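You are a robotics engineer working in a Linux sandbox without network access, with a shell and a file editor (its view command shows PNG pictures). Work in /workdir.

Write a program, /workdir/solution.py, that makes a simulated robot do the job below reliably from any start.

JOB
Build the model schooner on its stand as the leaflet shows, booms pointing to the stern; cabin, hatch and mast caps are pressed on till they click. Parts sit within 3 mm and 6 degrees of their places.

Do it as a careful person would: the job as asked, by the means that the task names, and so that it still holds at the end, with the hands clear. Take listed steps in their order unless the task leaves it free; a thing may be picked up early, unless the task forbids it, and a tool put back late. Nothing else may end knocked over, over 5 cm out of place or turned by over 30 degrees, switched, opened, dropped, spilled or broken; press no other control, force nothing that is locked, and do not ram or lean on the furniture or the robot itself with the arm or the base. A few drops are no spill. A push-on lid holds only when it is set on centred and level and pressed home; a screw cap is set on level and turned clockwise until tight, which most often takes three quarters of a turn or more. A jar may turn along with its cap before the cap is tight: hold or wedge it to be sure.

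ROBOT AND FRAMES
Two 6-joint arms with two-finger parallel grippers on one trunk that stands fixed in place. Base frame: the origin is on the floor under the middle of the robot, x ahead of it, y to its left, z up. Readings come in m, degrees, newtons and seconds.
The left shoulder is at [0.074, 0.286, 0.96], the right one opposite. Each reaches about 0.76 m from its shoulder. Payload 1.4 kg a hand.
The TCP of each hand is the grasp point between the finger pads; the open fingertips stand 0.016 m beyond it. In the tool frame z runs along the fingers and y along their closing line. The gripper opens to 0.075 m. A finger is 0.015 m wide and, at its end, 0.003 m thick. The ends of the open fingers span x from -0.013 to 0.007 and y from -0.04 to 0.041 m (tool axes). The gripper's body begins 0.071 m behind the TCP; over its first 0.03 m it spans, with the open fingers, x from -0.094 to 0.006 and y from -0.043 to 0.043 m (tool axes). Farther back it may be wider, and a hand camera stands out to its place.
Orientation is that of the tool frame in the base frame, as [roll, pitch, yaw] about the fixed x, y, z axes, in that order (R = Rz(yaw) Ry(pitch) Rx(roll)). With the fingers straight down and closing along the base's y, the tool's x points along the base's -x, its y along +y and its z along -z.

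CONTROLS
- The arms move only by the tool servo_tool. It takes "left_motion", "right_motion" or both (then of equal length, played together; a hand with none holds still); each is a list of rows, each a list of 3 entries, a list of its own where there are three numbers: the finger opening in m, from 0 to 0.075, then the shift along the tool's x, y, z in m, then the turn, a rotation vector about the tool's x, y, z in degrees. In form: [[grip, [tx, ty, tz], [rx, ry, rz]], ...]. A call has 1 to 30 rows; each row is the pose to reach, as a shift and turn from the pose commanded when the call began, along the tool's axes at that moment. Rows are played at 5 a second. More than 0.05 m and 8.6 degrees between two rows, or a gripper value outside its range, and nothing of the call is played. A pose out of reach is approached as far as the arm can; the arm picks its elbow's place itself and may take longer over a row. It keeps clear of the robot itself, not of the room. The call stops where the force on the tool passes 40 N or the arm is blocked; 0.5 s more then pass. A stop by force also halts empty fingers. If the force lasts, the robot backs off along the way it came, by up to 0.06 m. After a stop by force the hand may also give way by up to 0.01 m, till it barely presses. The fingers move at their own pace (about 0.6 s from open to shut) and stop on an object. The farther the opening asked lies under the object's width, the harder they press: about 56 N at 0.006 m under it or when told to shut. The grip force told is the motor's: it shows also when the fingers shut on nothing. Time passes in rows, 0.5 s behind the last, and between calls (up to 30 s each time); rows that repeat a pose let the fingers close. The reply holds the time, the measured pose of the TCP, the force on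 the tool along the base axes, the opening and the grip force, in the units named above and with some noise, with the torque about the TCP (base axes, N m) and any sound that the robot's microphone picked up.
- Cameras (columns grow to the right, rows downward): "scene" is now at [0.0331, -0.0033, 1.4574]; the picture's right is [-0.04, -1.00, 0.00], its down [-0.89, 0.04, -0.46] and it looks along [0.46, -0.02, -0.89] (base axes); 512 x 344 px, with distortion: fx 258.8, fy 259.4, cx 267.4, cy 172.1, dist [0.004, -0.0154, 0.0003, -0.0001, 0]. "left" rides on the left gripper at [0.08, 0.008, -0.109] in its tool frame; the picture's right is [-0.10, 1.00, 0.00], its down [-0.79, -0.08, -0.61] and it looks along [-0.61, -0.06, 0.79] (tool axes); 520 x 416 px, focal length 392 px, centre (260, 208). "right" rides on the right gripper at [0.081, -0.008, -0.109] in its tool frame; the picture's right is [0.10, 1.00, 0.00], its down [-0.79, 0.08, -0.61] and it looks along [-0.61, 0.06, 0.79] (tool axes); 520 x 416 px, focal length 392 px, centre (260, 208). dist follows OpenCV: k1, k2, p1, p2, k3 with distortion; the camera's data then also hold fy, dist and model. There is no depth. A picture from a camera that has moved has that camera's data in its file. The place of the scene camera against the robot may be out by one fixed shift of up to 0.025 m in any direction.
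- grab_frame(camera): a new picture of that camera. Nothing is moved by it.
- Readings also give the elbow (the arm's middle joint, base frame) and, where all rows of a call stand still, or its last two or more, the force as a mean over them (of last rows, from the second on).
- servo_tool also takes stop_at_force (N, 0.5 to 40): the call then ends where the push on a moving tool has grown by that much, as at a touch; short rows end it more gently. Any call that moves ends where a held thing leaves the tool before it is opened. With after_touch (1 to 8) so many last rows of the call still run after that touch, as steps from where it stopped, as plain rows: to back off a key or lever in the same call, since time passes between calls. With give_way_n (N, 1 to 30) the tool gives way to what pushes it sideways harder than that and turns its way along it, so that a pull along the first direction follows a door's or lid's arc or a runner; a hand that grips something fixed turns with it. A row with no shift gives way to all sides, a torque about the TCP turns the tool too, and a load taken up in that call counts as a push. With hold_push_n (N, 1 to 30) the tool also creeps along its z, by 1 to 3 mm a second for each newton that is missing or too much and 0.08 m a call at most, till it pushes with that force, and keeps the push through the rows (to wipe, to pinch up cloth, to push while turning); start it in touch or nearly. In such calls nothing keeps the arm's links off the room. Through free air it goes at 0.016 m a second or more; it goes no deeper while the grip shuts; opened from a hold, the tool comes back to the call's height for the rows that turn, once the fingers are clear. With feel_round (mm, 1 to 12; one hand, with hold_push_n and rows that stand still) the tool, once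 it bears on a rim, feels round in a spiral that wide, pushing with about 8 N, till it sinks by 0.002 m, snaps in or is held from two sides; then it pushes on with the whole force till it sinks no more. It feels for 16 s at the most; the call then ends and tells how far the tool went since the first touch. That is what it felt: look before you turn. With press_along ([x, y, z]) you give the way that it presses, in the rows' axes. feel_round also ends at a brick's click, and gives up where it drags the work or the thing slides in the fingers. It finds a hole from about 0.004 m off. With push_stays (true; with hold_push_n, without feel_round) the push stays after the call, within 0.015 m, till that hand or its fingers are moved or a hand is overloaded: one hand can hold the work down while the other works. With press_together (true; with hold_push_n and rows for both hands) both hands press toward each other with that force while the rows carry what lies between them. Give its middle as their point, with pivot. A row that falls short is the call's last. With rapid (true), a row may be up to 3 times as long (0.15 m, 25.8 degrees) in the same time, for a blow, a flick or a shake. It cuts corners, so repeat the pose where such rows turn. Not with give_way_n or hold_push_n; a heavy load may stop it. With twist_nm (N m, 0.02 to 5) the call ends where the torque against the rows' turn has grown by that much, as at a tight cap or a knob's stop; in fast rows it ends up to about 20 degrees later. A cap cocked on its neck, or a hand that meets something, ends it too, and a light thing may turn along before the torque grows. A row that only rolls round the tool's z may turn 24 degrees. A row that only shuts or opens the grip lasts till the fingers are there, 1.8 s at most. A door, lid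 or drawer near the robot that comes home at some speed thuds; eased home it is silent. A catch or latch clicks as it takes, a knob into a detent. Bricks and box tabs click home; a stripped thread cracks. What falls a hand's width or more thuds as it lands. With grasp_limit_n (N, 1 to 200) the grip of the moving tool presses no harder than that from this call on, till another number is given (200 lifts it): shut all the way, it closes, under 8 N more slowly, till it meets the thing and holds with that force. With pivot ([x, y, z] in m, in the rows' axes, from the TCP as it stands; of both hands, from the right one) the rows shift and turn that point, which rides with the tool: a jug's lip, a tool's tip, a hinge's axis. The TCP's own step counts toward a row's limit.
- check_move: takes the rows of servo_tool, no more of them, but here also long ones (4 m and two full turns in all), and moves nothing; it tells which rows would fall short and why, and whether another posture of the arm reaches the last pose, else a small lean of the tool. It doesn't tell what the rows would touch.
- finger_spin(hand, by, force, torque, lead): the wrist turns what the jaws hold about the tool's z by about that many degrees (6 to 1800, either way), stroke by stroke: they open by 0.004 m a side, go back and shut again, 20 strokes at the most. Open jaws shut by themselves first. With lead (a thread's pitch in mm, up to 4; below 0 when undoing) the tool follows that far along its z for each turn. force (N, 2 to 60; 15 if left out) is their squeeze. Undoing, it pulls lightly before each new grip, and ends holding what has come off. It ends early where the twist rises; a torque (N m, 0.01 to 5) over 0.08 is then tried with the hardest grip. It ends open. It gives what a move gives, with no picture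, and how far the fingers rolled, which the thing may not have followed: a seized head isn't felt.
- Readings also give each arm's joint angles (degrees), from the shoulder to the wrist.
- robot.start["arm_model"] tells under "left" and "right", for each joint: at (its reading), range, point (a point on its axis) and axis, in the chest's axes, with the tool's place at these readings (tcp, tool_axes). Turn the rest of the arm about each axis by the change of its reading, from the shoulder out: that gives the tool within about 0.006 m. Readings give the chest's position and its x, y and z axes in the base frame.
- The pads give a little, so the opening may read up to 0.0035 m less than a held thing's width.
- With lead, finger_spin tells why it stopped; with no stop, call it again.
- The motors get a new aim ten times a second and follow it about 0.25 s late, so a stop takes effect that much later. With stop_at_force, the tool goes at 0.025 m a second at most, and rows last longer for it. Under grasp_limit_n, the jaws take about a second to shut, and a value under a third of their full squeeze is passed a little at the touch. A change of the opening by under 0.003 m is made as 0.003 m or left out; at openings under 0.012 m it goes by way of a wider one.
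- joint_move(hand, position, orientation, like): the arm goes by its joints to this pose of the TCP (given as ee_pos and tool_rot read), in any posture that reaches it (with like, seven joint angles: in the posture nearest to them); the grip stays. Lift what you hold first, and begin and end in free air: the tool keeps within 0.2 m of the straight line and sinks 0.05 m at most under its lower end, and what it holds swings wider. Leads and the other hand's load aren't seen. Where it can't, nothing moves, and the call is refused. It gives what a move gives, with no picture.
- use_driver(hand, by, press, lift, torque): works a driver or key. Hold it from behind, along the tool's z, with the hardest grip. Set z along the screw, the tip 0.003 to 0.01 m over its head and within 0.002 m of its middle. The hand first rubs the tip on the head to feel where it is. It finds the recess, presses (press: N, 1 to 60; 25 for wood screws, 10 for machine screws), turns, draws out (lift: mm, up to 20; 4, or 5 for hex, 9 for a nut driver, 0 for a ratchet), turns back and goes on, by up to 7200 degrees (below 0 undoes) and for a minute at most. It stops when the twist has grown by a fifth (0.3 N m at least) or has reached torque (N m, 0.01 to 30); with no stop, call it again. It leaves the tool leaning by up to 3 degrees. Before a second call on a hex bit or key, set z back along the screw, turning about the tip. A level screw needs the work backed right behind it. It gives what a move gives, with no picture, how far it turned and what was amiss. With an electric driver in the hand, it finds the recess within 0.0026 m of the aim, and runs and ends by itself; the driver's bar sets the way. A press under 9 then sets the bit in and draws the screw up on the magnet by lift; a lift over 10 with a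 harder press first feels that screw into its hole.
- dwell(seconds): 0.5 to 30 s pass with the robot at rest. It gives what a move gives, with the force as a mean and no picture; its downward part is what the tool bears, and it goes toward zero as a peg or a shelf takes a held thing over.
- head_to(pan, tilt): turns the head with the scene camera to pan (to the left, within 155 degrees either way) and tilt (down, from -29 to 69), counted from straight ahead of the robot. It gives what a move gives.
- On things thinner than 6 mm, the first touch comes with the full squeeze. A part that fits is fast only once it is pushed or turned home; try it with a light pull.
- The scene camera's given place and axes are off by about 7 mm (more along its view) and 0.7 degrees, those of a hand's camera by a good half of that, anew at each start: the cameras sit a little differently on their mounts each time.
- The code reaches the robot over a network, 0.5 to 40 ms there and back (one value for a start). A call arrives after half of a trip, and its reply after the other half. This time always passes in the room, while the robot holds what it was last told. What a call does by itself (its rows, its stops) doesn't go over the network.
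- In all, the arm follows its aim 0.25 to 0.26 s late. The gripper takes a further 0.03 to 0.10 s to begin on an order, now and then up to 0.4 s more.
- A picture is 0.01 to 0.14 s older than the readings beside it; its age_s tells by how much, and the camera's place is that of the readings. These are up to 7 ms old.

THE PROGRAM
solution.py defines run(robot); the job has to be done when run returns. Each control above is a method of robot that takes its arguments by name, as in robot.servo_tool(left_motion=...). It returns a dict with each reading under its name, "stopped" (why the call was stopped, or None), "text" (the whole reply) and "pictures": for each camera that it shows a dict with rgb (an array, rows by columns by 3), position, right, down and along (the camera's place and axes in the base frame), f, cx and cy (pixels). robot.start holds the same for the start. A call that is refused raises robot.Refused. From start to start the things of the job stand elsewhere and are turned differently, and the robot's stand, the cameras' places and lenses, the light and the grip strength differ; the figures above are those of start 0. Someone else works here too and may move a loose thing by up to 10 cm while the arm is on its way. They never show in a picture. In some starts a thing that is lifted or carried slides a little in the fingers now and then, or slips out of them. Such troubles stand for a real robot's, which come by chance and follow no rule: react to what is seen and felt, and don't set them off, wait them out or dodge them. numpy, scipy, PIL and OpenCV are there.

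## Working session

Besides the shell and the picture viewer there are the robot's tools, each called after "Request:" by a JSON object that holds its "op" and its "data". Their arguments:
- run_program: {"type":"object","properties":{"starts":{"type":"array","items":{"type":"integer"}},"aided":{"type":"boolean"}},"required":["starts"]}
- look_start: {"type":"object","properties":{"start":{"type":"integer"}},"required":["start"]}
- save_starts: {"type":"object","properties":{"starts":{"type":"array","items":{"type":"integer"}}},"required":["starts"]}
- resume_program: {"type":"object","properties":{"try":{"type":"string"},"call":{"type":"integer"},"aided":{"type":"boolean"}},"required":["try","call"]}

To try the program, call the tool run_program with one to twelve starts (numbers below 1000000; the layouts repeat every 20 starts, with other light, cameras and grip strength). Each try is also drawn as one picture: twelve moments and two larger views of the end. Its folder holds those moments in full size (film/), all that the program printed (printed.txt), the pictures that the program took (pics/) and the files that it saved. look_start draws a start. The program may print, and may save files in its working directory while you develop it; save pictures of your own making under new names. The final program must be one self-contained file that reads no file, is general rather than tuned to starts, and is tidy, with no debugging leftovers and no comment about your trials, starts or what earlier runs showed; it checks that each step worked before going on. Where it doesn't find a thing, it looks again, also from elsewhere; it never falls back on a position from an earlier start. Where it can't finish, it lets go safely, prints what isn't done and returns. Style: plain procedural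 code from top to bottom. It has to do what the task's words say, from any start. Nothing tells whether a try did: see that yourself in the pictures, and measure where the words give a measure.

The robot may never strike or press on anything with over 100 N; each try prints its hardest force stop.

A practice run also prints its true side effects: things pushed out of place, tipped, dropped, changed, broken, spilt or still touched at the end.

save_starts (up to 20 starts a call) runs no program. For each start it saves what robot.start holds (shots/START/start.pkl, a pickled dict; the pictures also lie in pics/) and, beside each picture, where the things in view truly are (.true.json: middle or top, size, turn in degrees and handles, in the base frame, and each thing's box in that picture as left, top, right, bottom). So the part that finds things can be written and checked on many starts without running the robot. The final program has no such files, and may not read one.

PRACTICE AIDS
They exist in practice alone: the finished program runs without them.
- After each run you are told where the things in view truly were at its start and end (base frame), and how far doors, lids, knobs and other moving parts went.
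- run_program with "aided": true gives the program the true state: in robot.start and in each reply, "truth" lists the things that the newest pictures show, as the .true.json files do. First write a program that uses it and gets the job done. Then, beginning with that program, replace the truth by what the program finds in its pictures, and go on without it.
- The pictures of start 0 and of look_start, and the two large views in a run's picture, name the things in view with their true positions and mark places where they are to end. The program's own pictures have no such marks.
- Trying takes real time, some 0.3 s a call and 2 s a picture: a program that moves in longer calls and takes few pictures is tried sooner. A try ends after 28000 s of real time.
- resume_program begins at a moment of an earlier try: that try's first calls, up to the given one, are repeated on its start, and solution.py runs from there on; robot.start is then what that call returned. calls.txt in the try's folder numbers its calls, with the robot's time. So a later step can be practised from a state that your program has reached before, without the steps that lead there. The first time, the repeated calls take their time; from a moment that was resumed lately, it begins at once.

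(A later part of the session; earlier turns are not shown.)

```bash
cd /workdir; cat src/a_geom.py src/b_parts.py src/c_arm.py
```

```text
"""Builds the model schooner on its stand with a two-armed robot."""
import itertools
import math

import cv2
import numpy as np
from scipy.linalg import block_diag
from scipy.spatial import ConvexHull
from scipy.spatial.transform import Rotation

MM = 0.001
DEG = np.pi / 180
X, Y, Z = np.eye(3)
WEIGHT_OF_WOOD = 6e-6  # newtons per cubic millimetre


class Record:
    """Named values that belong together."""

    def __init__(self, **values):
        vars(self).update(values)


class Trouble(Exception):
    """A step didn't work as planned."""


class NoRoute(Trouble):
    """No grip gets a part from where it is to where it should go."""


# ---------------------------------------------------------------- poses

def turn(vector):
    return cv2.Rodrigues(np.asarray(vector, float))[0]


def turn_of(matrix):
    sine = np.array([matrix[2, 1] - matrix[1, 2], matrix[0, 2] - matrix[2, 0], matrix[1, 0] - matrix[0, 1]]) / 2
    size, cosine = np.linalg.norm(sine), (np.trace(matrix) - 1) / 2
    if cosine < -0.9:
        return Rotation.from_matrix(matrix).as_rotvec()
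    return sine * (np.arctan2(size, cosine) / size if size > 1e-12 else 1)


def frame(place=(0, 0, 0), axes=None):
    pose = np.eye(4)
    pose[:3, 3] = place
    if axes is not None:
        pose[:3, :3] = axes
    return pose


def inverse(pose):
    return frame(-pose[:3, :3].T @ pose[:3, 3], pose[:3, :3].T)


def carry(pose, points):
    return np.asarray(points) @ pose[:3, :3].T + pose[:3, 3]


def shifted(pose, shift):
    return frame(pose[:3, 3] + shift, pose[:3, :3])


def nudged(pose, step):
    """The pose shifted by step[:3] and turned by step[3:], along the axes it is given in."""
    return frame(pose[:3, 3] + step[:3], turn(step[3:]) @ pose[:3, :3])


def step_between(start, end):
    return np.concatenate([end[:3, 3] - start[:3, 3], turn_of(end[:3, :3] @ start[:3, :3].T)])


def lever(arm):
    """Turns a nudge about one point into the same nudge about a point that far from it."""
    matrix = np.eye(6)
    matrix[:3, 3:] = [[0, arm[2], -arm[1]], [-arm[2], 0, arm[0]], [arm[1], -arm[0], 0]]
    return matrix


def both(axes):
    """Turns both halves of a nudge by these axes."""
    matrix = np.zeros((6, 6))
    matrix[:3, :3] = matrix[3:, 3:] = axes
    return matrix


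def norm(vector):
    return float(np.linalg.norm(vector))


def unit(vector):
    return np.asarray(vector, float) / max(norm(vector), 1e-12)


def heading(vector):
    return np.arctan2(vector[1], vector[0])


def wrap(angle):
    return (angle + np.pi) % (2 * np.pi) - np.pi


def spread(shift_mm, turn_deg):
    """The covariance of a pose from the standard deviations of its three shifts and three turns."""
    return np.diag(np.concatenate([np.broadcast_to(shift_mm, 3) * MM, np.broadcast_to(turn_deg, 3) * DEG]) ** 2)


# ---------------------------------------------------------------- shapes, given in mm

def box(xs, ys, zs):
    return np.array(list(itertools.product(xs, ys, zs)), float)


def lathe(profile, at=(0, 0), sides=20):
    """Corner points of a round body from its (height, radius) profile."""
    angles = (np.arange(sides) + 0.5) * 2 * np.pi / sides
    grow = 2 / (1 + np.cos(np.pi / sides))
    return np.array([(at[0] + grow * r * np.cos(a), at[1] + grow * r * np.sin(a), z) for z, r in profile for a in angles])


def square(profile, at=(0, 0)):
    return np.vstack([box((at[0] - r, at[0] + r), (at[1] - r, at[1] + r), (z,)) for z, r in profile])


def rod(start, end, radius):
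    axis = np.subtract(end, start)
    axes = Rotation.align_vectors([axis], [Z])[0].as_matrix()
    return lathe([(0, radius), (norm(axis), radius)], sides=10) @ axes.T + start


def ring_mark(centre, radius, normal=Z, corners=16):
    """Outline of a hole or a painted spot; with four corners it is a square of that half width."""
    angles = (np.arange(corners) + 0.5) * 2 * np.pi / corners
    first = X if abs(normal[0]) < 0.5 else Y
    radius = radius * (2 ** 0.5 if corners == 4 else 1.01)
    points = centre + radius * (np.outer(np.cos(angles), first) + np.outer(np.sin(angles), np.cross(normal, first)))
    return points, np.asarray(normal, float)


def skin_points(hull, pitch):
    """Points spread over the faces of a convex hull, each with its normal."""
    random, triangles = np.random.default_rng(0), hull.points[hull.simplices]
    areas = np.linalg.norm(np.cross(triangles[:, 1] - triangles[:, 0], triangles[:, 2] - triangles[:, 0]), axis=1)
    picks = random.choice(len(areas), min(math.ceil(hull.area / pitch ** 2), 400), p=areas / areas.sum())
    return [(random.dirichlet(np.ones(3)) @ triangles[k], hull.equations[k, :3]) for k in picks]


def make_shape(bodies, marks=(), step=2.0, creases=True):
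    """A shape from convex bodies (points, colour) and dark marks, with points along all edges."""
    edges, solids, skin = [], [], []
    for points, colour in bodies:
        hull = ConvexHull(points)
        planes, face = np.unique(hull.equations.round(5) + 0.0, axis=0, return_inverse=True)
        face = face.ravel()
        for i, (corners, beside) in enumerate(zip(hull.simplices, hull.neighbors)):
            for k, j in enumerate(beside):
                if j > i and face[i] != face[j]:
                    a, b = np.delete(corners, k)
                    first, second = planes[face[i], :3], planes[face[j], :3]
                    edges.append((points[a], points[b], first, second, int(creases and first @ second < 0.75), len(solids)))
        skin += [(*point * MM, *normal, len(solids)) for point, normal in skin_points(hull, 1.6 * step)]
        solids.append(Record(points=points[hull.vertices] * MM, planes=planes * (1, 1, 1, MM), colour=colour,
                             weight=hull.volume * WEIGHT_OF_WOOD))
    for points, normal in marks:
        edges += [(a, b, normal, normal, 2, -1) for a, b in zip(points, np.roll(points, -1, 0))]
    rows = []
    for a, b, first, second, kind, owner in edges:
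        length = norm(b - a)
        pitch = min(step, 2.0) if kind == 2 else step
        count = max(1, round(length / pitch))
        for t in (np.arange(count) + 0.5) / count:
            rows.append([*(a + t * (b - a)) * MM, *(b - a) / length, *first, *second, kind, min(1, length / pitch), owner])
    rows = np.array(rows)
    corners = np.vstack([solid.points for solid in solids])
    centre = (corners.min(0) + corners.max(0)) / 2
    shape = Record(solids=solids, marks=[(points * MM, normal) for points, normal in marks], corners=corners,
                   centre=centre, radius=np.linalg.norm(corners - centre, axis=1).max(),
                   planes=np.vstack([solid.planes for solid in solids]),
                   starts=np.cumsum([0] + [len(solid.planes) for solid in solids[:-1]]))
    heights = np.maximum.reduceat(rows[:, :3] @ shape.planes[:, :3].T + shape.planes[:, 3], shape.starts, axis=1)
    owners = rows[:, 14].astype(int)
    alike = np.array([[i != j and a.colour == b.colour for j, b in enumerate(solids)] for i, a in enumerate(solids)])
    seams = ((heights < 0.05 * MM) & alike[owners]).any(1) & (owners >= 0)
    rows = rows[(heights.min(1) > -0.2 * MM) & ~seams]
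    shape.points, shape.tangents, shape.first, shape.second = (rows[:, k:k + 3] for k in (0, 3, 6, 9))
    shape.kinds, shape.shares, shape.owners = rows[:, 12], rows[:, 13], rows[:, 14].astype(int)
    shape.skin = np.array(skin)
    cloud = np.vstack([corners, shape.points])
    shape.cloud = cloud[np.unique(np.floor(cloud / (min(step, 3) * MM)), axis=0, return_index=True)[1]]
    return shape


def clearance(shape, points):
    """A lower bound of each point's distance from the shape; negative inside."""
    heights = points @ shape.planes[:, :3].T + shape.planes[:, 3]
    return np.maximum.reduceat(heights, shape.starts, axis=1).min(1)


def hidden_by(shape, points, eye, margin):
    """Which points the shape, grown by the margin, hides from the eye."""
    rays = eye - points
    along = np.clip(((shape.centre - points) * rays).sum(1) / (rays * rays).sum(1), 0, 1)
    near = np.linalg.norm(points + along[:, None] * rays - shape.centre, axis=1) < shape.radius + 2 * MM
    hidden = np.zeros(len(points), bool)
    if near.any():
        a = points[near] @ shape.planes[:, :3].T + shape.planes[:, 3] - margin
        drop = a - (shape.planes[:, :3] @ eye + shape.planes[:, 3] - margin)
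        crossing = a / np.where(np.abs(drop) < 1e-12, 1e-12, drop)
        enter = np.maximum.reduceat(np.where(drop >= 0, crossing, 0), shape.starts, axis=1)
        leave = np.minimum.reduceat(np.where(drop < 0, crossing, 1), shape.starts, axis=1)
        hidden[near] = (np.maximum(enter, 0) < np.minimum(leave, 1)).any(1)
    return hidden


# ---------------------------------------------------------------- the kit, in mm; x points to the bow

TABLE = 0.74
TRAY_TOP = TABLE + 24 * MM
STATIONS = np.array([0, 0.076, 0.162, 0.293, 0.48, 0.631, 0.736, 0.818, 0.893, 1])
BEAMS = np.array([0.557, 0.712, 0.849, 0.962, 1, 0.967, 0.856, 0.689, 0.459, 0.034])
STERN_PIN, MAIN_MAST, FORE_MAST = -72.0, -36.0, 40.0
KEEL_LEVEL, PIN_TOP, COLLAR, MAST_TOP = 27, 107.2, 26.3, 128
MAST_PIVOT = frame(-Z * 5 * MM)
PIN_HOLES = [(STERN_PIN, 0, 3.9, 16), (0, 0, 2.9, 16)]
MAST_HOLES = [(MAIN_MAST, 0, 3.9, 16), (FORE_MAST, 0, 3.9, 16)]
PEG_HOLES = [(-114.5, 0, 2.95, 4), (66, 12, 2.7, 16), (66, -12, 2.7, 16), (91, 0, 2.95, 4), (112, 0, 2.95, 4)]
PLANKS = {  # underside and top as (stern, length, beam), thickness, colour, holes
    "keel": ((-91, 150.6, 17.6), (-100, 179.7, 26.1), 12, "black", PIN_HOLES),
    "red plank": ((-100.5, 179.5, 26), (-111, 209.8, 42.9), 12, "red", PIN_HOLES),
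    "white plank": ((-111.5, 209.9, 43.1), (-120.4, 234, 52.7), 12, "white", PIN_HOLES),
    "yellow plank": ((-119.9, 232.6, 51.5), (-127.1, 251.1, 56.2), 12, "yellow", PIN_HOLES),
    "blue plank": ((-126.8, 249.8, 55.3), (-132.3, 264.2, 58.4), 12, "blue", PIN_HOLES + MAST_HOLES),
    "deck": ((-132.3, 264.1, 58.6), (-133.8, 268, 59), 10, "pale wood", PIN_HOLES + MAST_HOLES + PEG_HOLES),
}
ROUND_PEG = (lathe([(-9, 1.7), (-8, 2.45), (0, 2.45)]), "wood")
SQUARE_PEG = (square([(-9, 1.6), (-8, 2.6), (0, 2.6)]), "wood")
TRAY_HOLES = [(0, 0, 3.9, 16), (0, -55, 3.9, 16), (0, -120, 2.95, 4), (-140, 0, 2.95, 4), (-195, -5, 2.95, 4),
              (-140, -45, 2.7, 16), (-140, -90, 2.7, 16)]
TRAY_PINS = [(-65, -160), (-65, -70)]


def hole_marks(holes, level):
    return [ring_mark((x, y, level), radius, Z, corners) for x, y, radius, corners in holes]


def plank_shape(underside, top, thickness, colour, holes):
    outline = [(stern + t * length, side * b * beam / 2, z) for t, b in zip(STATIONS, BEAMS) for side in (-1, 1)
               for (stern, length, beam), z in ((underside, 0), (top, thickness))]
    return make_shape([(np.array(outline), colour)], hole_marks(holes, thickness), step=4)


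def house_shape(length, width, height, roof, walls, top, hole, portholes=()):
    """A deckhouse whose roof stands out all round, with the hole for a pin in its underside."""
    bodies = [(box((1 - length / 2, length / 2 - 1), (0.9 - width / 2, width / 2 - 0.9), (0, height - roof)), walls),
              (box((-length / 2, length / 2), (-width / 2, width / 2), (height - roof, height)), top)]
    marks = [ring_mark((x, side * (width / 2 - 0.9), 8.5), 2.4, side * Y) for x in portholes for side in (1, -1)]
    return make_shape(bodies, marks + [ring_mark((0, 0, 0), hole, -Z)])


def cloth(corners):
    return np.array([(x, y, z) for x, z in corners for y in (-1.1, 1.1)]), "cloth"


def gaff_shape(boom, peak, height):
    bodies = [(lathe([(0, 6.85), (77.6, 6.85)]), "cloth"), cloth([(-5, 4), (-boom, 4), (-peak, height), (-5, 72)]),
              (rod((-6, 0, 3.4), (-boom - 1, 0, 3.4), 1.3), "wood"), (rod((-6, 0, 72.4), (-peak, 0, height), 1.85), "wood")]
    return make_shape(bodies, [ring_mark((0, 0, 77.6), 4), ring_mark((0, 0, 0), 4, -Z)], step=2.5)


def helm_shape():
    spokes = [(np.cos(a), np.sin(a)) for a in np.arange(4) * 45 * DEG]
    wheel = [(rod((-7.4, -10 * a, 12 - 10 * b), (-7.4, 10 * a, 12 + 10 * b), 0.8), "brass") for a, b in spokes]
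    wheel.append((lathe([(-8.4, 7.5), (-6.5, 7.5)])[:, (2, 1, 0)] + (0, 0, 12), "brass"))
    shape = make_shape([(square([(0, 5.4), (16, 5.4)]), "wood"), SQUARE_PEG, *wheel], step=1.5)
    shape.shares *= np.where(shape.owners < 2, 1, 0.3)
    return shape


SHAPES = {name: plank_shape(*sizes) for name, sizes in PLANKS.items()} | {
    "stand": make_shape([(box((-105.2, 93.4), (-41.8, 41.8), (0, 14.5)), "dark wood")]
                        + [(lathe([(14.5, 7.6), (KEEL_LEVEL, 7.6)], (x, 0)), "brass") for x in (STERN_PIN, 0)]
                        + [(lathe([(KEEL_LEVEL, r), (105.3, r), (PIN_TOP, r - 1.4)], (x, 0)), "wood")
                           for x, r in ((STERN_PIN, 3.8), (0, 2.75))], step=3),
    "tray": make_shape([(np.vstack([box((-272, 22), (-180, 30), (-24, 0)), box((-275, 25), (-177, 27), (-24, 0))]), "pale wood")]
                       + [(lathe([(0, 3.5), (27, 3.5)], pin), "wood") for pin in TRAY_PINS], hole_marks(TRAY_HOLES, 0), step=5),
    "cabin": house_shape(37.8, 33.5, 17.8, 2.5, "white", "red", 3.7, (-8, 8)),
    "hatch": house_shape(27.5, 31.3, 12.8, 1.8, "green", "green", 2.9),
    "bowsprit": make_shape([(np.vstack([box((-11.9, 12.5), (-5.05, 5.05), (0, 9.9)), box((56,), (-2.55, 2.55), (0, 9.9))]), "white"),
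                            SQUARE_PEG], step=1.5),
    "cask": make_shape([(lathe([(0, 5.7), (3.7, 6.85), (13, 6.85), (16.7, 5.7)]), "dark wood"), ROUND_PEG], step=1.5),
    "helm": helm_shape(),
    "mast": make_shape([(lathe([(0, 6.25), (COLLAR, 6.25)]), "wood"), (lathe([(-21, 2.7), (-19.5, 3.75), (0, 3.75)]), "wood"),
                        (lathe([(COLLAR, 3.75), (MAST_TOP - 1.7, 3.75), (MAST_TOP - 0.3, 2.4)]), "wood")]),
    "jib": make_shape([(square([(0, 5.3), (25, 5.3)]), "wood"), SQUARE_PEG, cloth([(-27.9, 24.9), (54.5, 24.9), (-33.6, 112)]),
                       (rod((-28.3, 0, 23.2), (55.1, 0, 23.2), 1.2), "wood")], step=2.5),
    "small gaff": gaff_shape(58, 43, 94.8),
    "large gaff": gaff_shape(88, 65.3, 103.8),
    "cap": make_shape([(lathe([(0, 7.3), (7.1, 7.3), (11.4, 7), (14.6, 3.3)]), "brass")], [ring_mark((0, 0, 0), 3.9, -Z)], step=1.5),
}
SHAPES["leaflet"] = make_shape([(box((0, 2), (-212, 212), (1, 301)) @ turn(Y * 30.5 * DEG).T, "white")], step=10)
RESTS = {  # the ways a part lies on a flat top besides upright, as roll and pitch in degrees
    "cask": [(0, 93), (180, 0)], "cap": [(0, 90)], "helm": [(0, -90), (0, 90), (90, 21), (-90, 21)], "mast": [(0, 91.5)],
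    "bowsprit": [(0, 9), (90, 3), (-90, 3), (180, 0)], "jib": [(93, 0), (-93, 0)],
    "cabin": [(86, 0), (0, 86), (180, 0)], "hatch": [(85, 0), (0, 85), (180, 0)],
    "small gaff": [(90, -4), (-90, -4)], "large gaff": [(90, -3), (-90, -3)]}
NEVER_UPRIGHT = ("helm", "bowsprit", "mast", "jib")
ROUND = ("cask", "cap", "mast")
SEATS = {  # part, what it sits on, where on that, how far it slides on or in, and the step of the leaflet
    name: (name, "stand", (0, 0, KEEL_LEVEL + 12 * k), PIN_TOP - KEEL_LEVEL - 12 * k, 2 + k) for k, name in enumerate(PLANKS)} | {
    "cabin": ("cabin", "deck", (STERN_PIN, 0, 10), 11, 8), "hatch": ("hatch", "deck", (0, 0, 10), 11, 8),
    "helm": ("helm", "deck", (-114.5, 0, 10), 9, 9), "bowsprit": ("bowsprit", "deck", (112, 0, 10), 9, 9),
    "port cask": ("cask", "deck", (66, 12, 10), 9, 9), "starboard cask": ("cask", "deck", (66, -12, 10), 9, 9),
    "main mast": ("mast", "deck", (MAIN_MAST, 0, 10), 21, 10), "foremast": ("mast", "deck", (FORE_MAST, 0, 10), 21, 10),
    "large gaff": ("large gaff", "main mast", (0, 0, COLLAR), MAST_TOP - COLLAR, 11),
    "small gaff": ("small gaff", "foremast", (0, 0, COLLAR), MAST_TOP - COLLAR, 11), "jib": ("jib", "deck", (91, 0, 10), 9, 11),
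    "main cap": ("cap", "main mast", (0, 0, MAST_TOP - 10), 10, 12), "fore cap": ("cap", "foremast", (0, 0, MAST_TOP - 10), 10, 12)}
CLICKING = ("cabin", "hatch", "cap")
BORES = {"mast": 3.9, "cask": 2.7, "helm": 2.95, "bowsprit": 2.95, "jib": 2.95}


def rests_of(name):
    return [turn(Y * pitch * DEG) @ turn(X * roll * DEG) for roll, pitch in [(0, 0)] * (name not in NEVER_UPRIGHT) + RESTS.get(name, [])]


def resting(name, axes, place):
    """The pose of a part, turned that way, whose middle is over this place on a flat top."""
    shape = SHAPES[name]
    return frame(place - (*(axes @ shape.centre)[:2], (shape.corners @ axes[2]).min()), axes)


# ---------------------------------------------------------------- the arms

HANDS = ("left", "right")
SIDE = {"left": 1, "right": -1}
OTHER = {"left": "right", "right": "left"}
SHOULDERS = {hand: frame((0.06, 0.3 * SIDE[hand], 0.96)) for hand in HANDS}
UPPER_ARM, FOREARM, WRIST = 0.264, (0.245, 0, 0.06), 0.074
JOINTS = [((0, 0, 0), Z), ((0.02, 0, 0), Y), ((0, 0, UPPER_ARM), Y), (FOREARM, Y), ((WRIST, 0, 0), Z), ((0, 0, 0), X)]
FLANGE = frame((0.1664, 0, -0.044), turn(Y * 90 * DEG))
LOWEST, HIGHEST = np.array([[-100, -70, -62, -84, -84, -114], [100, 110, 80, 84, 84, 114]]) * DEG
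LEVERS = np.array([0.55, 0.55, 0.45, 0.27, 0.2, 0.12])
MASSES = [(1, 1.47, (0, 0, 0.132)), (2, 0.98, (0.122, 0, 0.03)), (3, 0.87, (0.066, 0, 0)), (5, 0.8, (0.075, 0, -0.012))]
STIFFNESS = np.array([80, 80, 80, 10, 10, 10])  # newton metres per radian
FRICTION = np.array([[0.16, 0.17, 0.08, 0.12, 0.34, 0.18],  # how far a joint trails its aim, in degrees
                     [0, 0.048, 0.035, 0.1, 0.1, 0]]) * DEG  # and how much more for each newton metre that it bears
PARKED = np.array([0, -25, 5, 35, 0, 0]) * DEG
DOWN = turn(Y * np.pi)
OPEN = 0.075


def camera_mount(hand):
    along = unit((-0.61, -0.0598 * SIDE[hand], 0.79))
    right = unit(np.cross(np.cross(along, (-0.0975 * SIDE[hand], 0.9952, 0)), along))
    return frame((0.08, 0.008 * SIDE[hand], -0.109), np.array([right, np.cross(along, right), along]).T)


def link_poses(base, q):
    """The poses of the six links and of the tool."""
    poses = [base]
    for (offset, axis), angle in zip(JOINTS, q):
        poses.append(poses[-1] @ frame(offset, turn(axis * angle)))
    return [*poses[1:], poses[-1] @ FLANGE]


def joints_for(base, tool):
    """The joint angles for a pose of the tool, or for many; beyond its reach the arm is stretched toward it."""
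    x, y, z, _ = np.moveaxis(inverse(base) @ tool @ inverse(FLANGE), (-2, -1), (0, 1))
    yaw = np.arctan2(y[3], x[3])
    ahead, aside = np.cos(yaw) * x + np.sin(yaw) * y, np.cos(yaw) * y - np.sin(yaw) * x
    pitch = np.arctan2(-z[0], ahead[0])
    out, up = ahead[3] - JOINTS[1][0][0] - WRIST * np.cos(pitch), z[3] + WRIST * np.sin(pitch)
    length = math.hypot(*FOREARM)
    bend = np.arccos(np.clip((out ** 2 + up ** 2 - UPPER_ARM ** 2 - length ** 2) / (2 * UPPER_ARM * length), -1, 1))
    shoulder = np.arctan2(out, up) - np.arctan2(length * np.sin(bend), UPPER_ARM + length * np.cos(bend))
    elbow = bend - math.atan2(FOREARM[0], FOREARM[2])
    return np.stack([yaw, shoulder, elbow, wrap(pitch - shoulder - elbow),
                     np.arctan2(aside[0], np.hypot(aside[1], aside[2])), np.arctan2(-aside[2], aside[1])], -1)


def joint_effects(q):
    """How each joint nudges the tool, and the weight that each joint bears."""
    poses = link_poses(np.eye(4), q)
    axes = np.array([pose[:3, :3] @ axis for pose, (_, axis) in zip(poses, JOINTS)])
    points = np.array([pose[:3, 3] for pose in poses[:6]])
    torques = sum((np.arange(6) <= link) * (np.cross(carry(poses[link], centre) - points, -9.81 * mass * Z) * axes).sum(1)
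                  for link, mass, centre in MASSES)
    return np.vstack([np.cross(axes, poses[6][:3, 3] - points).T, axes.T]), torques


def finger_bodies(side, opening=0.0):
    levels = [(16, -5, 0, 0, 2.7), (-11, -32, 0, 1.2, 7.6), (-47, -70, 3, 6, 22.6), (-64, -94, 4, 6, 25)]
    sections = [np.array([(7, front, z), (7, outer, z), (heel, back, z), (heel, outer, z)]) + Y * opening / 2
                for z, heel, front, back, outer in levels]
    return [(np.vstack(pair) * (1, side, 1), "black") for pair in zip(sections, sections[1:])]


def block(xs, ys, zs, step=15):
    return make_shape([(box(xs, ys, zs), "black")], step=step)


FINGERS = {side: make_shape(finger_bodies(side), step=5) for side in (1, -1)}
OPEN_FINGERS = make_shape(finger_bodies(1, OPEN / MM) + finger_bodies(-1, OPEN / MM), creases=False)
OPEN_FINGERS.shares *= OPEN_FINGERS.points[:, 2] > -44 * MM
PALM = block((-94, 9), (-45, 45), (-100, -62))
MOTOR = block((-82, -6), (-38, 38), (-200, -100))
CAMERA_STALK = {hand: block((0, 101), (8 * SIDE[hand] - 15, 8 * SIDE[hand] + 15), (-138, -99)) for hand in HANDS}
LINKS = {1: block((-35, 35), (-45, 45), (0, 300), 30), 2: block((-35, 280), (-42, 42), (0, 95), 30),
         3: block((-35, 108), (-45, 45), (-38, 85), 30)}
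COLUMN = block((-55, 55), (-55, 55), (-95, 60), 30)
PLATFORM = (block((-200, 168), (-424, 424), (800, 867), 12), np.eye(4))


def gripper(tool, opening):
    """The fingers and the palm of a hand, as (shape, pose) pairs."""
    return [(FINGERS[side], tool @ frame(Y * side * opening / 2)) for side in (1, -1)] + [(PALM, tool)]
```

```bash
cd /workdir; cat src/d_vision.py src/e_world.py
```

```text
# ---------------------------------------------------------------- fitting shapes to pictures

def make_view(picture):
    """A picture without distortion; its pose and what blocks its sight are set by the caller."""
    rgb, focal, centre = picture["rgb"], picture["f"], np.array([picture["cx"], picture["cy"]]) - 0.5
    if "dist" in picture:
        old = np.array([[focal, 0, centre[0]], [0, picture["fy"], centre[1]], [0, 0, 1]])
        new = np.array([[focal, 0, centre[0]], [0, focal, centre[1]], [0, 0, 1]])
        rgb = cv2.undistort(rgb, old, np.asarray(picture["dist"], float), None, new)
    axes = Rotation.from_matrix(np.array([picture["right"], picture["down"], picture["along"]]).T).as_matrix()
    return Record(rgb=rgb, image=cv2.GaussianBlur(rgb.astype(np.float32), (0, 0), 0.6), focal=focal, centre=centre,
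                  size=np.array(rgb.shape[1::-1]), pose=frame(picture["position"], axes), blockers=[], fields={})


def project(view, points):
    local = (np.asarray(points) - view.pose[:3, 3]) @ view.pose[:3, :3]
    return local[..., :2] / np.maximum(local[..., 2:], 1e-3) * view.focal + view.centre


def on_level(view, pixels, height):
    """Where the rays through these pixels meet the level plane at that height."""
    flat = (np.asarray(pixels, float) - view.centre) / view.focal
    rays = np.concatenate([flat, np.ones_like(flat[..., :1])], -1) @ view.pose[:3, :3].T
    return view.pose[:3, 3] + rays * (height - view.pose[2, 3]) / np.minimum(rays[..., 2:], -1e-3)


def pixels_at(image, pixels):
    pixels = np.asarray(pixels, np.float32)
    return cv2.remap(image, pixels[..., 0], pixels[..., 1], cv2.INTER_LINEAR, borderMode=cv2.BORDER_REPLICATE)


def in_the_way(view, points):
    """The blockers that may come between the camera and these points."""
    if not view.blockers or not len(points):
        return []
    middle, eye = points.mean(0), view.pose[:3, 3]
    centres = np.array([pose[:3, :3] @ shape.centre + pose[:3, 3] for shape, pose in view.blockers]) - eye
    along = np.clip(centres @ (middle - eye) / norm(middle - eye) ** 2, 0, 1)
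    aside = np.linalg.norm(centres - along[:, None] * (middle - eye), axis=1) - np.linalg.norm(points - middle, axis=1).max()
    return [blocker for blocker, distance in zip(view.blockers, aside) if distance < blocker[0].radius + 0.01]


def in_sight(view, points):
    """Which points show in the view; lying on a blocker doesn't hide them."""
    pixels, rays = project(view, points), view.pose[:3, 3] - points
    seen = ((pixels > 3) & (pixels < view.size - 4)).all(1)
    points = points + rays * 2.2 * MM / np.linalg.norm(rays, axis=1, keepdims=True)
    for shape, pose in in_the_way(view, points[seen]):
        if seen.any():
            back = inverse(pose)
            seen[seen] = ~hidden_by(shape, carry(back, points[seen]), carry(back, view.pose[:3, 3]), 0.5 * MM)
    return seen


def visible_edges(shape, pose, view):
    """Edge points of the shape that the view shows: their indices, pixels and picture normals."""
    eye = carry(inverse(pose), view.pose[:3, 3])
    rays = eye - shape.points
    rays /= np.linalg.norm(rays, axis=1, keepdims=True)
    first, second = (rays * shape.first).sum(1), (rays * shape.second).sum(1)
    outline = (first > 0) != (second > 0)
    index = np.flatnonzero(outline | ((shape.kinds > 0) & (first > 0.12) & (second > 0.12)))
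    index = index[in_sight(view, carry(pose, shape.points[index]))]
    index = index[~hidden_by(shape, shape.points[index], eye, -0.15 * MM)]
    pixels = project(view, carry(pose, shape.points[index]))
    along = project(view, carry(pose, shape.points[index] + shape.tangents[index] * MM)) - pixels
    length = np.linalg.norm(along, axis=1, keepdims=True) + 1e-9
    depth = np.linalg.norm(eye - shape.points[index], axis=1)
    weights = shape.shares[index] * np.minimum(1, length[:, 0] * depth / (view.focal * MM))
    weights *= np.where(outline[index] | (shape.kinds[index] == 2), 1, 0.5)
    return Record(index=index, pixels=pixels, normals=along[:, ::-1] * (1, -1) / length, weights=weights)


def edge_profiles(view, edges, reach):
    """Edge strength, 0 to 1, across each edge point from -reach to reach pixels in half pixels."""
    offsets = np.arange(-2 * reach - 2, 2 * reach + 3) / 2
    across = edges.pixels[:, None] + offsets[:, None] * edges.normals[:, None]
    along = (edges.normals[:, ::-1] * (1, -1))[:, None] * 1.3
    left, middle, right = (pixels_at(view.image, across + k * along) for k in (-1, 0, 1))
    colours = (left + middle + right) / 3
    level = np.sqrt(colours[:, 2:-2].mean(2) + 15)
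    normal = np.linalg.norm(colours[:, 4:] - colours[:, :-4], axis=2)
    lengthwise = np.linalg.norm(right - left, axis=2)[:, 2:-2]
    return np.maximum(normal - 0.35 * lengthwise, 0) / level


def edge_candidates(view, edges, reach):
    """Up to three likely places of each edge along its normal, with their strengths."""
    strength = edge_profiles(view, edges, reach)
    low, middle, high = strength[:, :-2], strength[:, 1:-1], strength[:, 2:]
    peaks = np.where((middle >= low) & (middle > high), middle, 0)
    best = np.argsort(-peaks, axis=1)[:, :3]
    low, middle, high, peaks = (np.take_along_axis(a, best, 1) for a in (low, middle, high, peaks))
    fraction = np.clip((low - high) / np.minimum(2 * (low - 2 * middle + high), -1e-6), -0.5, 0.5)
    relative = np.sqrt(peaks / (peaks[:, :1] + 1e-6))
    return (best + 1 + fraction) / 2 - reach, peaks ** 2 / (peaks ** 2 + 1.0) * relative


def edge_slopes(view, pose, points, normals):
    """How far each edge point moves along its picture normal with each part of a nudge of the pose."""
    arms = points @ pose[:3, :3].T
    local = (arms + pose[:3, 3] - view.pose[:3, 3]) @ view.pose[:3, :3]
    rate = np.column_stack([normals, -(normals * local[:, :2]).sum(1) / local[:, 2]]) * (view.focal / local[:, 2:])
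    rate = rate @ view.pose[:3, :3].T
    return np.hstack([rate, np.cross(arms, rate)])


def fit_shape(shape, guess, view, doubt, reaches=(6, 3, 2), start=None):
    """The pose near the guess that lays the shape's edges on those in the view."""
    pose = guess if start is None else start
    prior = np.linalg.inv(doubt)
    fit = Record(pose=pose, support=0.0, count=0.0, information=np.zeros((6, 6)), pull=np.zeros(6))
    for reach in reaches:
        edges = visible_edges(shape, pose, view)
        if edges.weights.sum() < 2:
            break
        places, strengths = edge_candidates(view, edges, reach)
        points, rows = shape.points[edges.index], np.arange(len(places))
        for width in np.maximum(reach * np.array([0.6, 0.4, 0.3, 0.22]), 0.7):
            gaps = places - ((project(view, carry(pose, points)) - edges.pixels) * edges.normals).sum(1)[:, None]
            votes = strengths / (1 + (gaps / width) ** 2) ** 2
            pick = votes.argmax(1)
            weights = votes[rows, pick] * edges.weights
            fit.count, fit.support = edges.weights.sum(), weights.sum() / edges.weights.sum()
            weights *= 6 / (1 + weights.sum() / 30)
            slopes = edge_slopes(view, pose, points, edges.normals)
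            fit.information, fit.pull = slopes.T @ (slopes * weights[:, None]), slopes.T @ (weights * gaps[rows, pick])
            step = np.linalg.solve(fit.information + prior, fit.pull + prior @ step_between(pose, guess))
            fit.pull -= fit.information @ step
            fit.pose = pose = nudged(pose, step)
    return fit


def edge_field(image, blur):
    """For each pixel how strongly an edge runs in which direction, as three numbers."""
    image = cv2.GaussianBlur(image, (0, 0), 0.7 * blur)
    level = np.sqrt(image.mean(2) + 15)[..., None]
    dx, dy = (cv2.Sobel(image, -1, *order) * (blur / 4) / level for order in ((1, 0), (0, 1)))
    field = np.dstack([(dx * dx).sum(2), (dx * dy).sum(2), (dy * dy).sum(2)])
    return field / (field[..., :1] + field[..., 2:] + 3.0)


def windows(field, reach):
    """The square round each pixel of the field."""
    padded = np.pad(np.atleast_3d(field), ((reach, reach), (reach, reach), (0, 0)))
    return np.lib.stride_tricks.sliding_window_view(padded, (2 * reach + 1,) * 2, axis=(0, 1))


def edge_scores(squares, edges):
    """How much edge is found under these edge points, for each shift of them."""
    (u, v), (a, b) = edges.pixels.round().astype(int).T, edges.normals.T
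    return np.tensordot(np.float32([a * a - 0.3, 2 * a * b, b * b - 0.3] * edges.weights).T, squares[v, u], 2)


def peak_of(scores):
    return np.array(np.unravel_index(scores.argmax(), scores.shape)[::-1])


def shift_scores(view, edges, reach):
    """How much of these edges is found in the view, for each shift of them up to that many pixels."""
    blur = max(1, round(reach / 16))
    if (blur, reach) not in view.fields:
        view.fields = {(blur, reach): windows(edge_field(view.image, blur), reach)}
    return edge_scores(view.fields[blur, reach], edges) / (edges.weights.sum() + 4)


PALETTE = {  # logarithms of red over green, of green over blue and of the brightness; how much the saturation varies
    "black": (0.05, 0.05, 4.5, 0), "red": (0.8, 0.11, 4.74, 0.2), "white": (0.05, 0.09, 5.35, 0),
    "yellow": (0.19, 1.15, 4.96, 0.2), "blue": (-0.28, -0.42, 4.7, 0.25), "green": (-0.42, 0.52, 4.76, 0.2),
    "pale wood": (0.23, 0.46, 4.97, 0.05), "wood": (0.44, 0.55, 4.6, 0.15), "dark wood": (0.41, 0.31, 4.2, 0.15),
    "brass": (0.35, 0.95, 4.7, 0.22), "cloth": (0.07, 0.14, 5.25, 0), "table": (0.22, 0.3, 4.73, 0.05)}


def likeness(pixels, colour):
    """How well these pixels go with a colour in any light, from 0 to 1."""
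    red, green, blue = np.moveaxis(np.log(pixels + 12), -1, 0)
    *mean, varies = PALETTE[colour]
    ways = np.array([(0.05, 0.08, -0.42), (varies * mean[0], varies * mean[1], 0)])
    off = np.stack([red - green, green - blue, (red + green + blue) / 3], -1) - mean - 0.5 * ways[0]
    return np.exp(-(off @ np.linalg.inv(np.diag([0.06, 0.07, 0.2]) ** 2 + ways.T @ ways) * off).sum(-1) / 2)


def colour_share(pixels, colour):
    """How sure it is that these pixels have that colour and don't show the table or the tray; sunlight may bleach any colour."""
    own = likeness(pixels, colour)
    share = own / (own + 0.02 + sum(likeness(pixels, other) for other in ("table", "pale wood") if other != colour))
    return np.float32(np.maximum(share, (0.5 + 0.1 * (pixels[..., 1] > 240)) * (pixels[..., 0] > 241)))


def visible_skin(shape, pose, view):
    """The pixels of surface points that the view shows, and their colours."""
    eye = carry(inverse(pose), view.pose[:3, 3])
    rays = eye - shape.skin[:, :3]
    facing = (rays * shape.skin[:, 3:6]).sum(1) / np.linalg.norm(rays, axis=1)
    skin = shape.skin[facing > 0.15 + 0.7 * (np.arange(len(rays)) * 0.618 % 1)]
    skin = skin[in_sight(view, carry(pose, skin[:, :3])) & ~hidden_by(shape, skin[:, :3], eye, -0.15 * MM)]
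    return project(view, carry(pose, skin[:, :3])), np.array([solid.colour for solid in shape.solids])[skin[:, 6].astype(int)]


def rate(fit, shape, view):
    """Gives a fit a score for how well its edges and colours suit the view, and a merit for how much of it they explain."""
    pixels, colours = visible_skin(shape, fit.pose, view)
    coloured = sum(colour_share(pixels_at(view.image, pixels[colours == colour][None]), colour).sum() for colour in set(colours))
    fit.score = fit.support * fit.count / (fit.count + 4) + 0.4 * coloured / max(len(pixels), 1)
    fit.merit = (fit.support - 0.25) * fit.count + 0.3 * (coloured - 0.4 * len(pixels))
    return fit


# ---------------------------------------------------------------- what is known: one Kalman filter over all poses

world = Record()
ARM_ERRORS = np.array([[1.5, 1.5, 1.5, 4, 2.5, 2.5],  # joint offsets in degrees
                       [0.01, 0.05, 0.1, 0.8, 1.5, 2],  # flex in degrees per newton metre
                       [0.03, 0.03, 0.02, 0.03, 0.03, 0.03],  # backlash
                       [0.08, 0.08, 0.08, 0.14, 0.14, 0.14]]) * DEG  # a rest that drifts with the posture
USUAL_ERRORS = np.array([[0, 0, 0, -1, 0, 0], [0, 0.03, 0.03, 0.5, 0.9, 0.6], [-0.148, -0.055, -0.02, 0, -0.04, -0.035], [0] * 6]) * DEG
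MOUNT_DOUBT = spread((3.5, 3.5, 7.5), 0.4)


def add_node(name, local, doubt, parent=None, **more):
    """A pose that rides on its parent's; the filter holds its error as a nudge along the parent's axes."""
    slots = len(world.covariance) + np.arange(len(doubt))
    world.covariance = block_diag(world.covariance, doubt)
    world.nodes.append(Record(name=name, local=local, parent=parent, slots=slots, effect=np.eye(6), **more))
    return world.nodes[-1]


def pose_of(node):
    return np.eye(4) if node is None else pose_of(node.parent) @ node.local


def slopes_of(node, point):
    """How the filter's unknowns nudge the node about this point, along the base axes."""
    slopes = np.zeros((6, len(world.covariance)))
    while node is not None:
        above = pose_of(node.parent)
        slopes[:, node.slots] = lever(point - carry(above, node.local[:3, 3])) @ both(above[:3, :3]) @ node.effect
        node = node.parent
    return slopes


def doubt_between(node, reference, point):
    slopes = slopes_of(node, point) - slopes_of(reference, point)
    return slopes @ world.covariance @ slopes.T


def learn(node, reference, information, pull):
    """Takes in a measurement of the node against the reference: its information and its pull on the node."""
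    point = pose_of(node)[:3, 3]
    slopes = slopes_of(node, point) - slopes_of(reference, point)
    shared = world.covariance @ slopes.T
    gain = shared @ np.linalg.inv(np.eye(6) + information @ slopes @ shared)
    change = gain @ pull
    world.covariance -= gain @ information @ shared.T
    world.covariance = (world.covariance + world.covariance.T) / 2
    for each in world.nodes:
        if each.name in HANDS:
            each.errors += change[each.slots].reshape(4, 6)
            update_arm(each)
        else:
            each.local = nudged(each.local, change[each.slots])


def attach(node, parent):
    """From now on the node rides on this parent."""
    pose, above = pose_of(node), pose_of(parent)
    change = np.eye(len(world.covariance))
    change[node.slots] = both(above[:3, :3].T) @ (slopes_of(node, pose[:3, 3]) - slopes_of(parent, pose[:3, 3]))
    world.covariance = change @ world.covariance @ change.T
    node.parent, node.local = parent, inverse(above) @ pose


def loosen(node, doubt, about=None):
    """Allows for an unknown nudge of the node, given along the axes and about the origin of a pose."""
    about = pose_of(node) if about is None else about
    into = both(pose_of(node.parent)[:3, :3].T) @ lever(pose_of(node)[:3, 3] - about[:3, 3]) @ both(about[:3, :3])
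    world.covariance[np.ix_(node.slots, node.slots)] += into @ doubt @ into.T


def shake(arm):
    """Allows for an arm being less well known than it seemed."""
    world.covariance[arm.slots[:6], arm.slots[:6]] += (0.25 * ARM_ERRORS[0]) ** 2


def reset(node, parent, local, doubt):
    world.covariance[node.slots, :] = world.covariance[:, node.slots] = 0
    world.covariance[np.ix_(node.slots, node.slots)] = doubt
    node.parent, node.local = parent, local


def error_terms(arm, q):
    return np.array([np.ones(6), joint_effects(q)[1], np.where(arm.forward, 1, -1), np.ones(6)])


def update_arm(arm):
    """The true joint angles and tool pose that follow from the arm's reading."""
    arm.q = arm.reading + (arm.errors * arm.terms).sum(0)
    arm.local = link_poses(np.eye(4), arm.q)[6]


def note_reading(arm, tool):
    reading = joints_for(SHOULDERS[arm.name], tool)
    moved, arm.reading = norm(reading - arm.reading), reading
    kept, drift = np.exp(-moved / (30 * DEG)) * (0.95 if moved > 0.3 * DEG else 1), arm.slots[18:]
    arm.errors[3] *= kept
    world.covariance[drift, :] *= kept
    world.covariance[:, drift] *= kept
    world.covariance[drift, drift] += (1 - kept ** 2) * ARM_ERRORS[3] ** 2
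    arm.terms = error_terms(arm, reading)
    update_arm(arm)
    arm.effect = np.tile(joint_effects(arm.q)[0], 4) * arm.terms.ravel()


def read_tool(reply, hand):
    return frame(reply[hand + "_ee_pos"], Rotation.from_euler("xyz", reply[hand + "_tool_rot"], degrees=True).as_matrix())


def note_reply(reply):
    for hand, arm in world.arms.items():
        note_reading(arm, read_tool(reply, hand))
        arm.width = reply[hand + "_width"]
    return reply


def begin(robot):
    vars(world).update(robot=robot, covariance=np.zeros((0, 0)), nodes=[], things=[], lost=[], arms={}, fitted={},
                       fixtures={"platform": PLATFORM}, reserved=[], tried=[], head=None, clicks=0, failures=0, random=np.random.default_rng(1))
    for hand in HANDS:
        tool = read_tool(robot.start, hand)
        base = add_node("shoulder", shifted(SHOULDERS[hand], (-0.013, 0, 0.004)), spread(14, 0.15))
        arm = add_node(hand, np.eye(4), np.diag(ARM_ERRORS.ravel() ** 2), base, errors=USUAL_ERRORS.copy(),
                       reading=joints_for(SHOULDERS[hand], tool), command=tool, opening=OPEN, synced=False,
                       forward=np.ones(6, bool), trim=np.zeros(6), trims=0)
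        axes = both(camera_mount(hand)[:3, :3])
        arm.camera = add_node("camera", camera_mount(hand), axes @ MOUNT_DOUBT @ axes.T, arm, casts=[],
                              given=inverse(tool) @ make_view(robot.start["pictures"][hand]).pose)
        world.arms[hand] = arm
    note_reply(robot.start)


def add_thing(name, local, doubt, parent=None, socket=None):
    """A thing of the kit; its socket is the hole or pin that it is in or on, and misses counts the views that lacked it."""
    world.things.append(add_node(name, local, doubt, parent, shape=SHAPES[name], socket=socket, misses=0,
                                 confirmed=False, clicked=False))
    return world.things[-1]


def forget(thing):
    world.lost.append(Record(name=thing.name, shape=thing.shape, local=pose_of(thing), parent=None))
    world.things = [other for other in world.things if not rides_on(other, thing)]
    world.fitted = {seat: part for seat, part in world.fitted.items() if part in world.things}


def named(name):
    return [thing for thing in world.things if thing.name == name]


def rides_on(node, other):
    return node is not None and (node is other or rides_on(node.parent, other))


def middle_of(thing):
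    return carry(pose_of(thing), thing.shape.centre)


def arm_bodies(arm, q=None, opening=None):
    """An arm's bodies as (shape, pose) pairs: fingers, palm, motor, links and camera."""
    poses = link_poses(arm.parent.local, arm.q if q is None else q)
    return (gripper(poses[6], arm.width if opening is None else opening) + [(MOTOR, poses[6])]
            + [(shape, poses[link]) for link, shape in LINKS.items()] + [(CAMERA_STALK[arm.name], poses[6])])


def placed(things):
    return [(thing.shape, pose_of(thing)) for thing in things]


def snapshot():
    return world.covariance.copy(), [(node, node.local, vars(node).get("errors", np.zeros(0)).copy()) for node in world.nodes]


def restore(saved):
    world.covariance = saved[0].copy()
    for node, local, errors in saved[1]:
        node.local = local
        if node.name in HANDS:
            node.errors = errors.copy()
            update_arm(node)


# ---------------------------------------------------------------- looking

def aim_view(view, without=()):
    """Gives the view its present pose and all that may block its sight."""
    view.pose = pose_of(view.camera)
    view.robot = [body for arm in world.arms.values() for body in arm_bodies(arm)[:3 if view.camera is arm.camera else None]]
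    view.blockers = view.robot + placed(thing for thing in world.things if thing not in without)
    return view


def balance(view):
    """Takes the camera's colour cast out of a view; it is learnt from the bare table."""
    places = box(np.linspace(0.25, 0.6, 15), np.linspace(-0.45, 0.45, 40), [TABLE])
    pixels = project(view, places[in_sight(view, places)])
    if len(pixels) > 50 and len(view.camera.casts) < 7:
        view.camera.casts.append(np.median(-np.diff(np.log(pixels_at(view.image, pixels[None])[0] + 12)), 0) - PALETTE["table"][:2])
    red, blue = np.median(view.camera.casts, 0).clip(-0.12, 0.12) if view.camera.casts else (0, 0)
    view.image = (view.image + 12) * np.exp(np.float32([-red, 0, blue])) - 12
    return view


def take_picture(arm):
    view = make_view(world.robot.grab_frame(camera=arm.name)["pictures"][arm.name])
    note_reading(arm, view.pose @ inverse(arm.camera.given))
    view.camera = arm.camera
    return balance(aim_view(view))


def scene_picture():
    view = make_view(world.robot.grab_frame(camera="scene")["pictures"]["scene"])
    world.head = view.camera = world.head or add_node("head", view.pose, spread(15, 0.8), casts=[])
    return balance(aim_view(view))


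def fit_noise(view, shape, pose, edges):
    """The error that a fit can't know of; most of it is in the distance from the camera, the more so the narrower the outline."""
    middle, noise = carry(pose, shape.centre), spread(0.08, 0.2)
    outward = (edges.pixels * edges.normals).sum(1)
    width = norm(outward - edges.normals @ np.linalg.lstsq(edges.normals, outward, rcond=None)[0]) / len(outward) ** 0.5
    noise[:3, :3] += np.clip(0.3 / (width + 1), 0.006, 0.025) ** 2 * np.outer(middle - view.pose[:3, 3], middle - view.pose[:3, 3])
    return lever(pose[:3, 3] - middle) @ noise @ lever(pose[:3, 3] - middle).T


def evidence(fit, pose, noise, trust=1.0):
    """A fit's information and its pull on this pose, weakened by that noise."""
    damping = trust * np.linalg.inv(np.eye(6) + trust * fit.information @ noise)
    return damping @ fit.information, damping @ (fit.pull + fit.information @ step_between(pose, fit.pose))


def slid(view, pose, shape, pixels):
    """The pose shifted by that many pixels in the picture."""
    distance = (carry(pose, shape.centre) - view.pose[:3, 3]) @ view.pose[:3, 2]
    return shifted(pose, view.pose[:3, :2] @ pixels * distance / view.focal)


def search_starts(view, shape, pose, root, edges, moves, reach):
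    """Poses to start a fit from: stepped along the doubt that changes the outline most, then slid to suit the picture."""
    shifts = np.linalg.lstsq(edges.normals, moves, rcond=0.05)[0]
    _, sizes, modes = np.linalg.svd((moves - edges.normals @ shifts) / len(moves) ** 0.5, full_matrices=False)
    pixels = np.dstack(np.meshgrid(*[np.arange(-reach, reach + 1)] * 2))
    unlikely = (pixels @ np.linalg.inv(shifts @ shifts.T + 4 * np.eye(2)) * pixels).sum(2)
    count, found = min(int(sizes[0]), 7), []
    for amount in np.arange(-count, count + 1) * 2.5 / max(count, 1):
        turned = nudged(pose, root @ modes[0] * amount)
        turned = slid(view, turned, shape, -shifts @ modes[0] * amount)
        scores = shift_scores(view, visible_edges(shape, turned, view), reach) - 0.004 * (unlikely + amount ** 2)
        found.append((scores.max(), amount, slid(view, turned, shape, peak_of(scores) - reach)))
    return [start for _, _, start in sorted(found, reverse=True)[:3]]


def measure(view, thing):
    """Fits a thing where it is expected. Returns the fit, or None where too little of it is in sight."""
    aim_view(view, [thing])
    shape, pose = thing.shape, pose_of(thing)
    edges = visible_edges(shape, pose, view)
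    if edges.weights.sum() < 10:
        return None
    noise = fit_noise(view, shape, pose, edges)
    doubt = doubt_between(thing, view.camera, pose[:3, 3]) + noise
    root = np.linalg.cholesky(doubt)
    moves = edge_slopes(view, pose, shape.points[edges.index], edges.normals) @ root
    reach = int(min(3 * np.linalg.norm(moves, axis=1).max() + 2, 80))
    starts = [pose] + (search_starts(view, shape, pose, root, edges, moves, reach) if reach > 7 else [])
    fits = [rate(fit_shape(shape, pose, view, doubt, (min(reach, 6), 3, 2) if reach > 3 else (3, 2), start), shape, view) for start in starts]
    for fit in fits:
        fit.surprise = norm(np.linalg.solve(root, step_between(pose, fit.pose))) ** 2
    fit = max(fits, key=lambda fit: fit.score - 0.004 * fit.surprise)
    fit.good = fit.surprise < 40 and fit.support > 0.22 and fit.score > np.interp(reach, (5, 25), (0.4, 0.6 + 4 / (fit.count + 10)))
    if fit.good:
        learn(thing, view.camera, *evidence(fit, pose, noise, 0.3))
    return fit


def measure_all(view, things):
    """Measures these things, the plainest first. An unsure camera tries several to begin with and keeps the best outcome."""
    amounts = {thing: visible_edges(thing.shape, pose_of(thing), aim_view(view, [thing])).weights.sum() for thing in things}
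    order = [thing for thing in sorted(amounts, key=amounts.get, reverse=True) if amounts[thing] >= 10]
    unsure = [thing for thing in order if np.trace(doubt_between(thing, view.camera, middle_of(thing))[:3, :3]) > 0.008 ** 2]
    before, outcomes = snapshot(), []
    for first in unsure[:4] or order[:1]:
        restore(before)
        fits = {thing: measure(view, thing) for thing in sorted(order, key=lambda thing: thing is not first)}
        fits = {thing: fit for thing, fit in fits.items() if fit}
        outcomes.append((sum(fit.score * fit.count for fit in fits.values() if fit.good), len(outcomes), fits, snapshot()))
    _, _, fits, after = max(outcomes, default=(0, 0, {}, before))
    restore(after)
    return fits


def mean_score(fits):
    return sum(fit.score * fit.count for fit in fits.values()) / max(1, sum(fit.count for fit in fits.values()))


def measure_or_allow(view, things, allow, gain):
    """Measures these things, and again with a mishap allowed for if they don't suit the view well.

    Returns the fits, and whether the mishap is taken to have happened: for that it has to suit the view better by the gain."""
    before = snapshot()
    fits, after = measure_all(view, things), snapshot()
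    if fits and mean_score(fits) < 1.2 - 3 * gain:
        restore(before)
        allow()
        wider = measure_all(view, things)
        amount = sum(fit.count for fit in wider.values() if fit.good)
        if amount and mean_score(wider) > mean_score(fits) + gain * (1 + (130 if gain > 0.2 else 30) / amount):
            log("  slipped", "ARM" if gain > 0.2 else things[0].name, round(mean_score(fits), 2), round(mean_score(wider), 2), step_between(dict((n, l) for n, l, _ in after[1])[things[0]], things[0].local) * (1000, 1000, 1000, 57, 57, 57))  #D
            return wider, True
        restore(after)
    return fits, False


def study(view, *slips):
    """Measures all that a view shows. The camera's arm may be off, and each slip, (thing, doubt, about), may have happened."""
    groups = [[thing for thing in world.things if rides_on(thing, slip[0]) and not any(rides_on(thing, later[0]) for later in slips[k + 1:])]
              for k, slip in enumerate(slips)]
    steady = [thing for thing in world.things if thing.name != "leaflet" and not any(thing in group for group in groups)]
    view.fits, _ = measure_or_allow(view, steady, lambda: shake(view.camera.parent), 0.22)
    for slip, group in zip(slips, groups):
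        before, end_on = pose_of(slip[0]), slip[0].parent is view.camera.parent and slip[0].name not in BIG
        fits, slipped = measure_or_allow(view, group, lambda: loosen(*slip), 0.15 if end_on else 0.05)
        view.fits |= fits
        if slipped and slip[0].name == "stand" and norm(step_between(before, pose_of(slip[0]))[:3]) > 2 * MM:
            shake(view.camera.parent)
    for thing, fit in view.fits.items():
        thing.misses = 0 if fit.good else thing.misses + (fit.count > 20 and fit.score < 0.4)
    return aim_view(view)


def look(arm, *slips):
    return study(take_picture(arm), *slips)


def shows(view, thing):
    return thing in view.fits and bool(view.fits[thing].good)


def lacks(view, thing):
    return thing in view.fits and view.fits[thing].count > 20 and view.fits[thing].score < 0.3


def calibrate_mount(arm):
    """Finds the camera's place on its hand from the outline of the open fingers. Returns the view."""
    view, tool, fits = take_picture(arm), pose_of(arm), []
    view.blockers, into = [(PALM, tool)], lever(tool[:3, 3] - view.pose[:3, 3]) @ both(view.pose[:3, :3])
    for distance in np.arange(-20, 21, 4) * MM:
        start = shifted(tool, view.pose[:3, 2] * distance)
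        shift = peak_of(shift_scores(view, visible_edges(OPEN_FINGERS, start, view), 48)) - 48
        start = shifted(start, view.pose[:3, :2] @ shift * 0.13 / view.focal)
        fits.append(fit_shape(OPEN_FINGERS, tool, view, into @ MOUNT_DOUBT @ into.T, (10, 6, 3, 2, 2), start))
    fit = max(fits, key=lambda fit: fit.support)
    log("  mount", arm.name, round(fit.support, 2), step_between(tool, fit.pose)[:3] * 1000)  #D
    if fit.support > 0.56:
        learn(arm, arm.camera, *evidence(fit, tool, spread(0.25, 0.2)))
    return aim_view(view)
```

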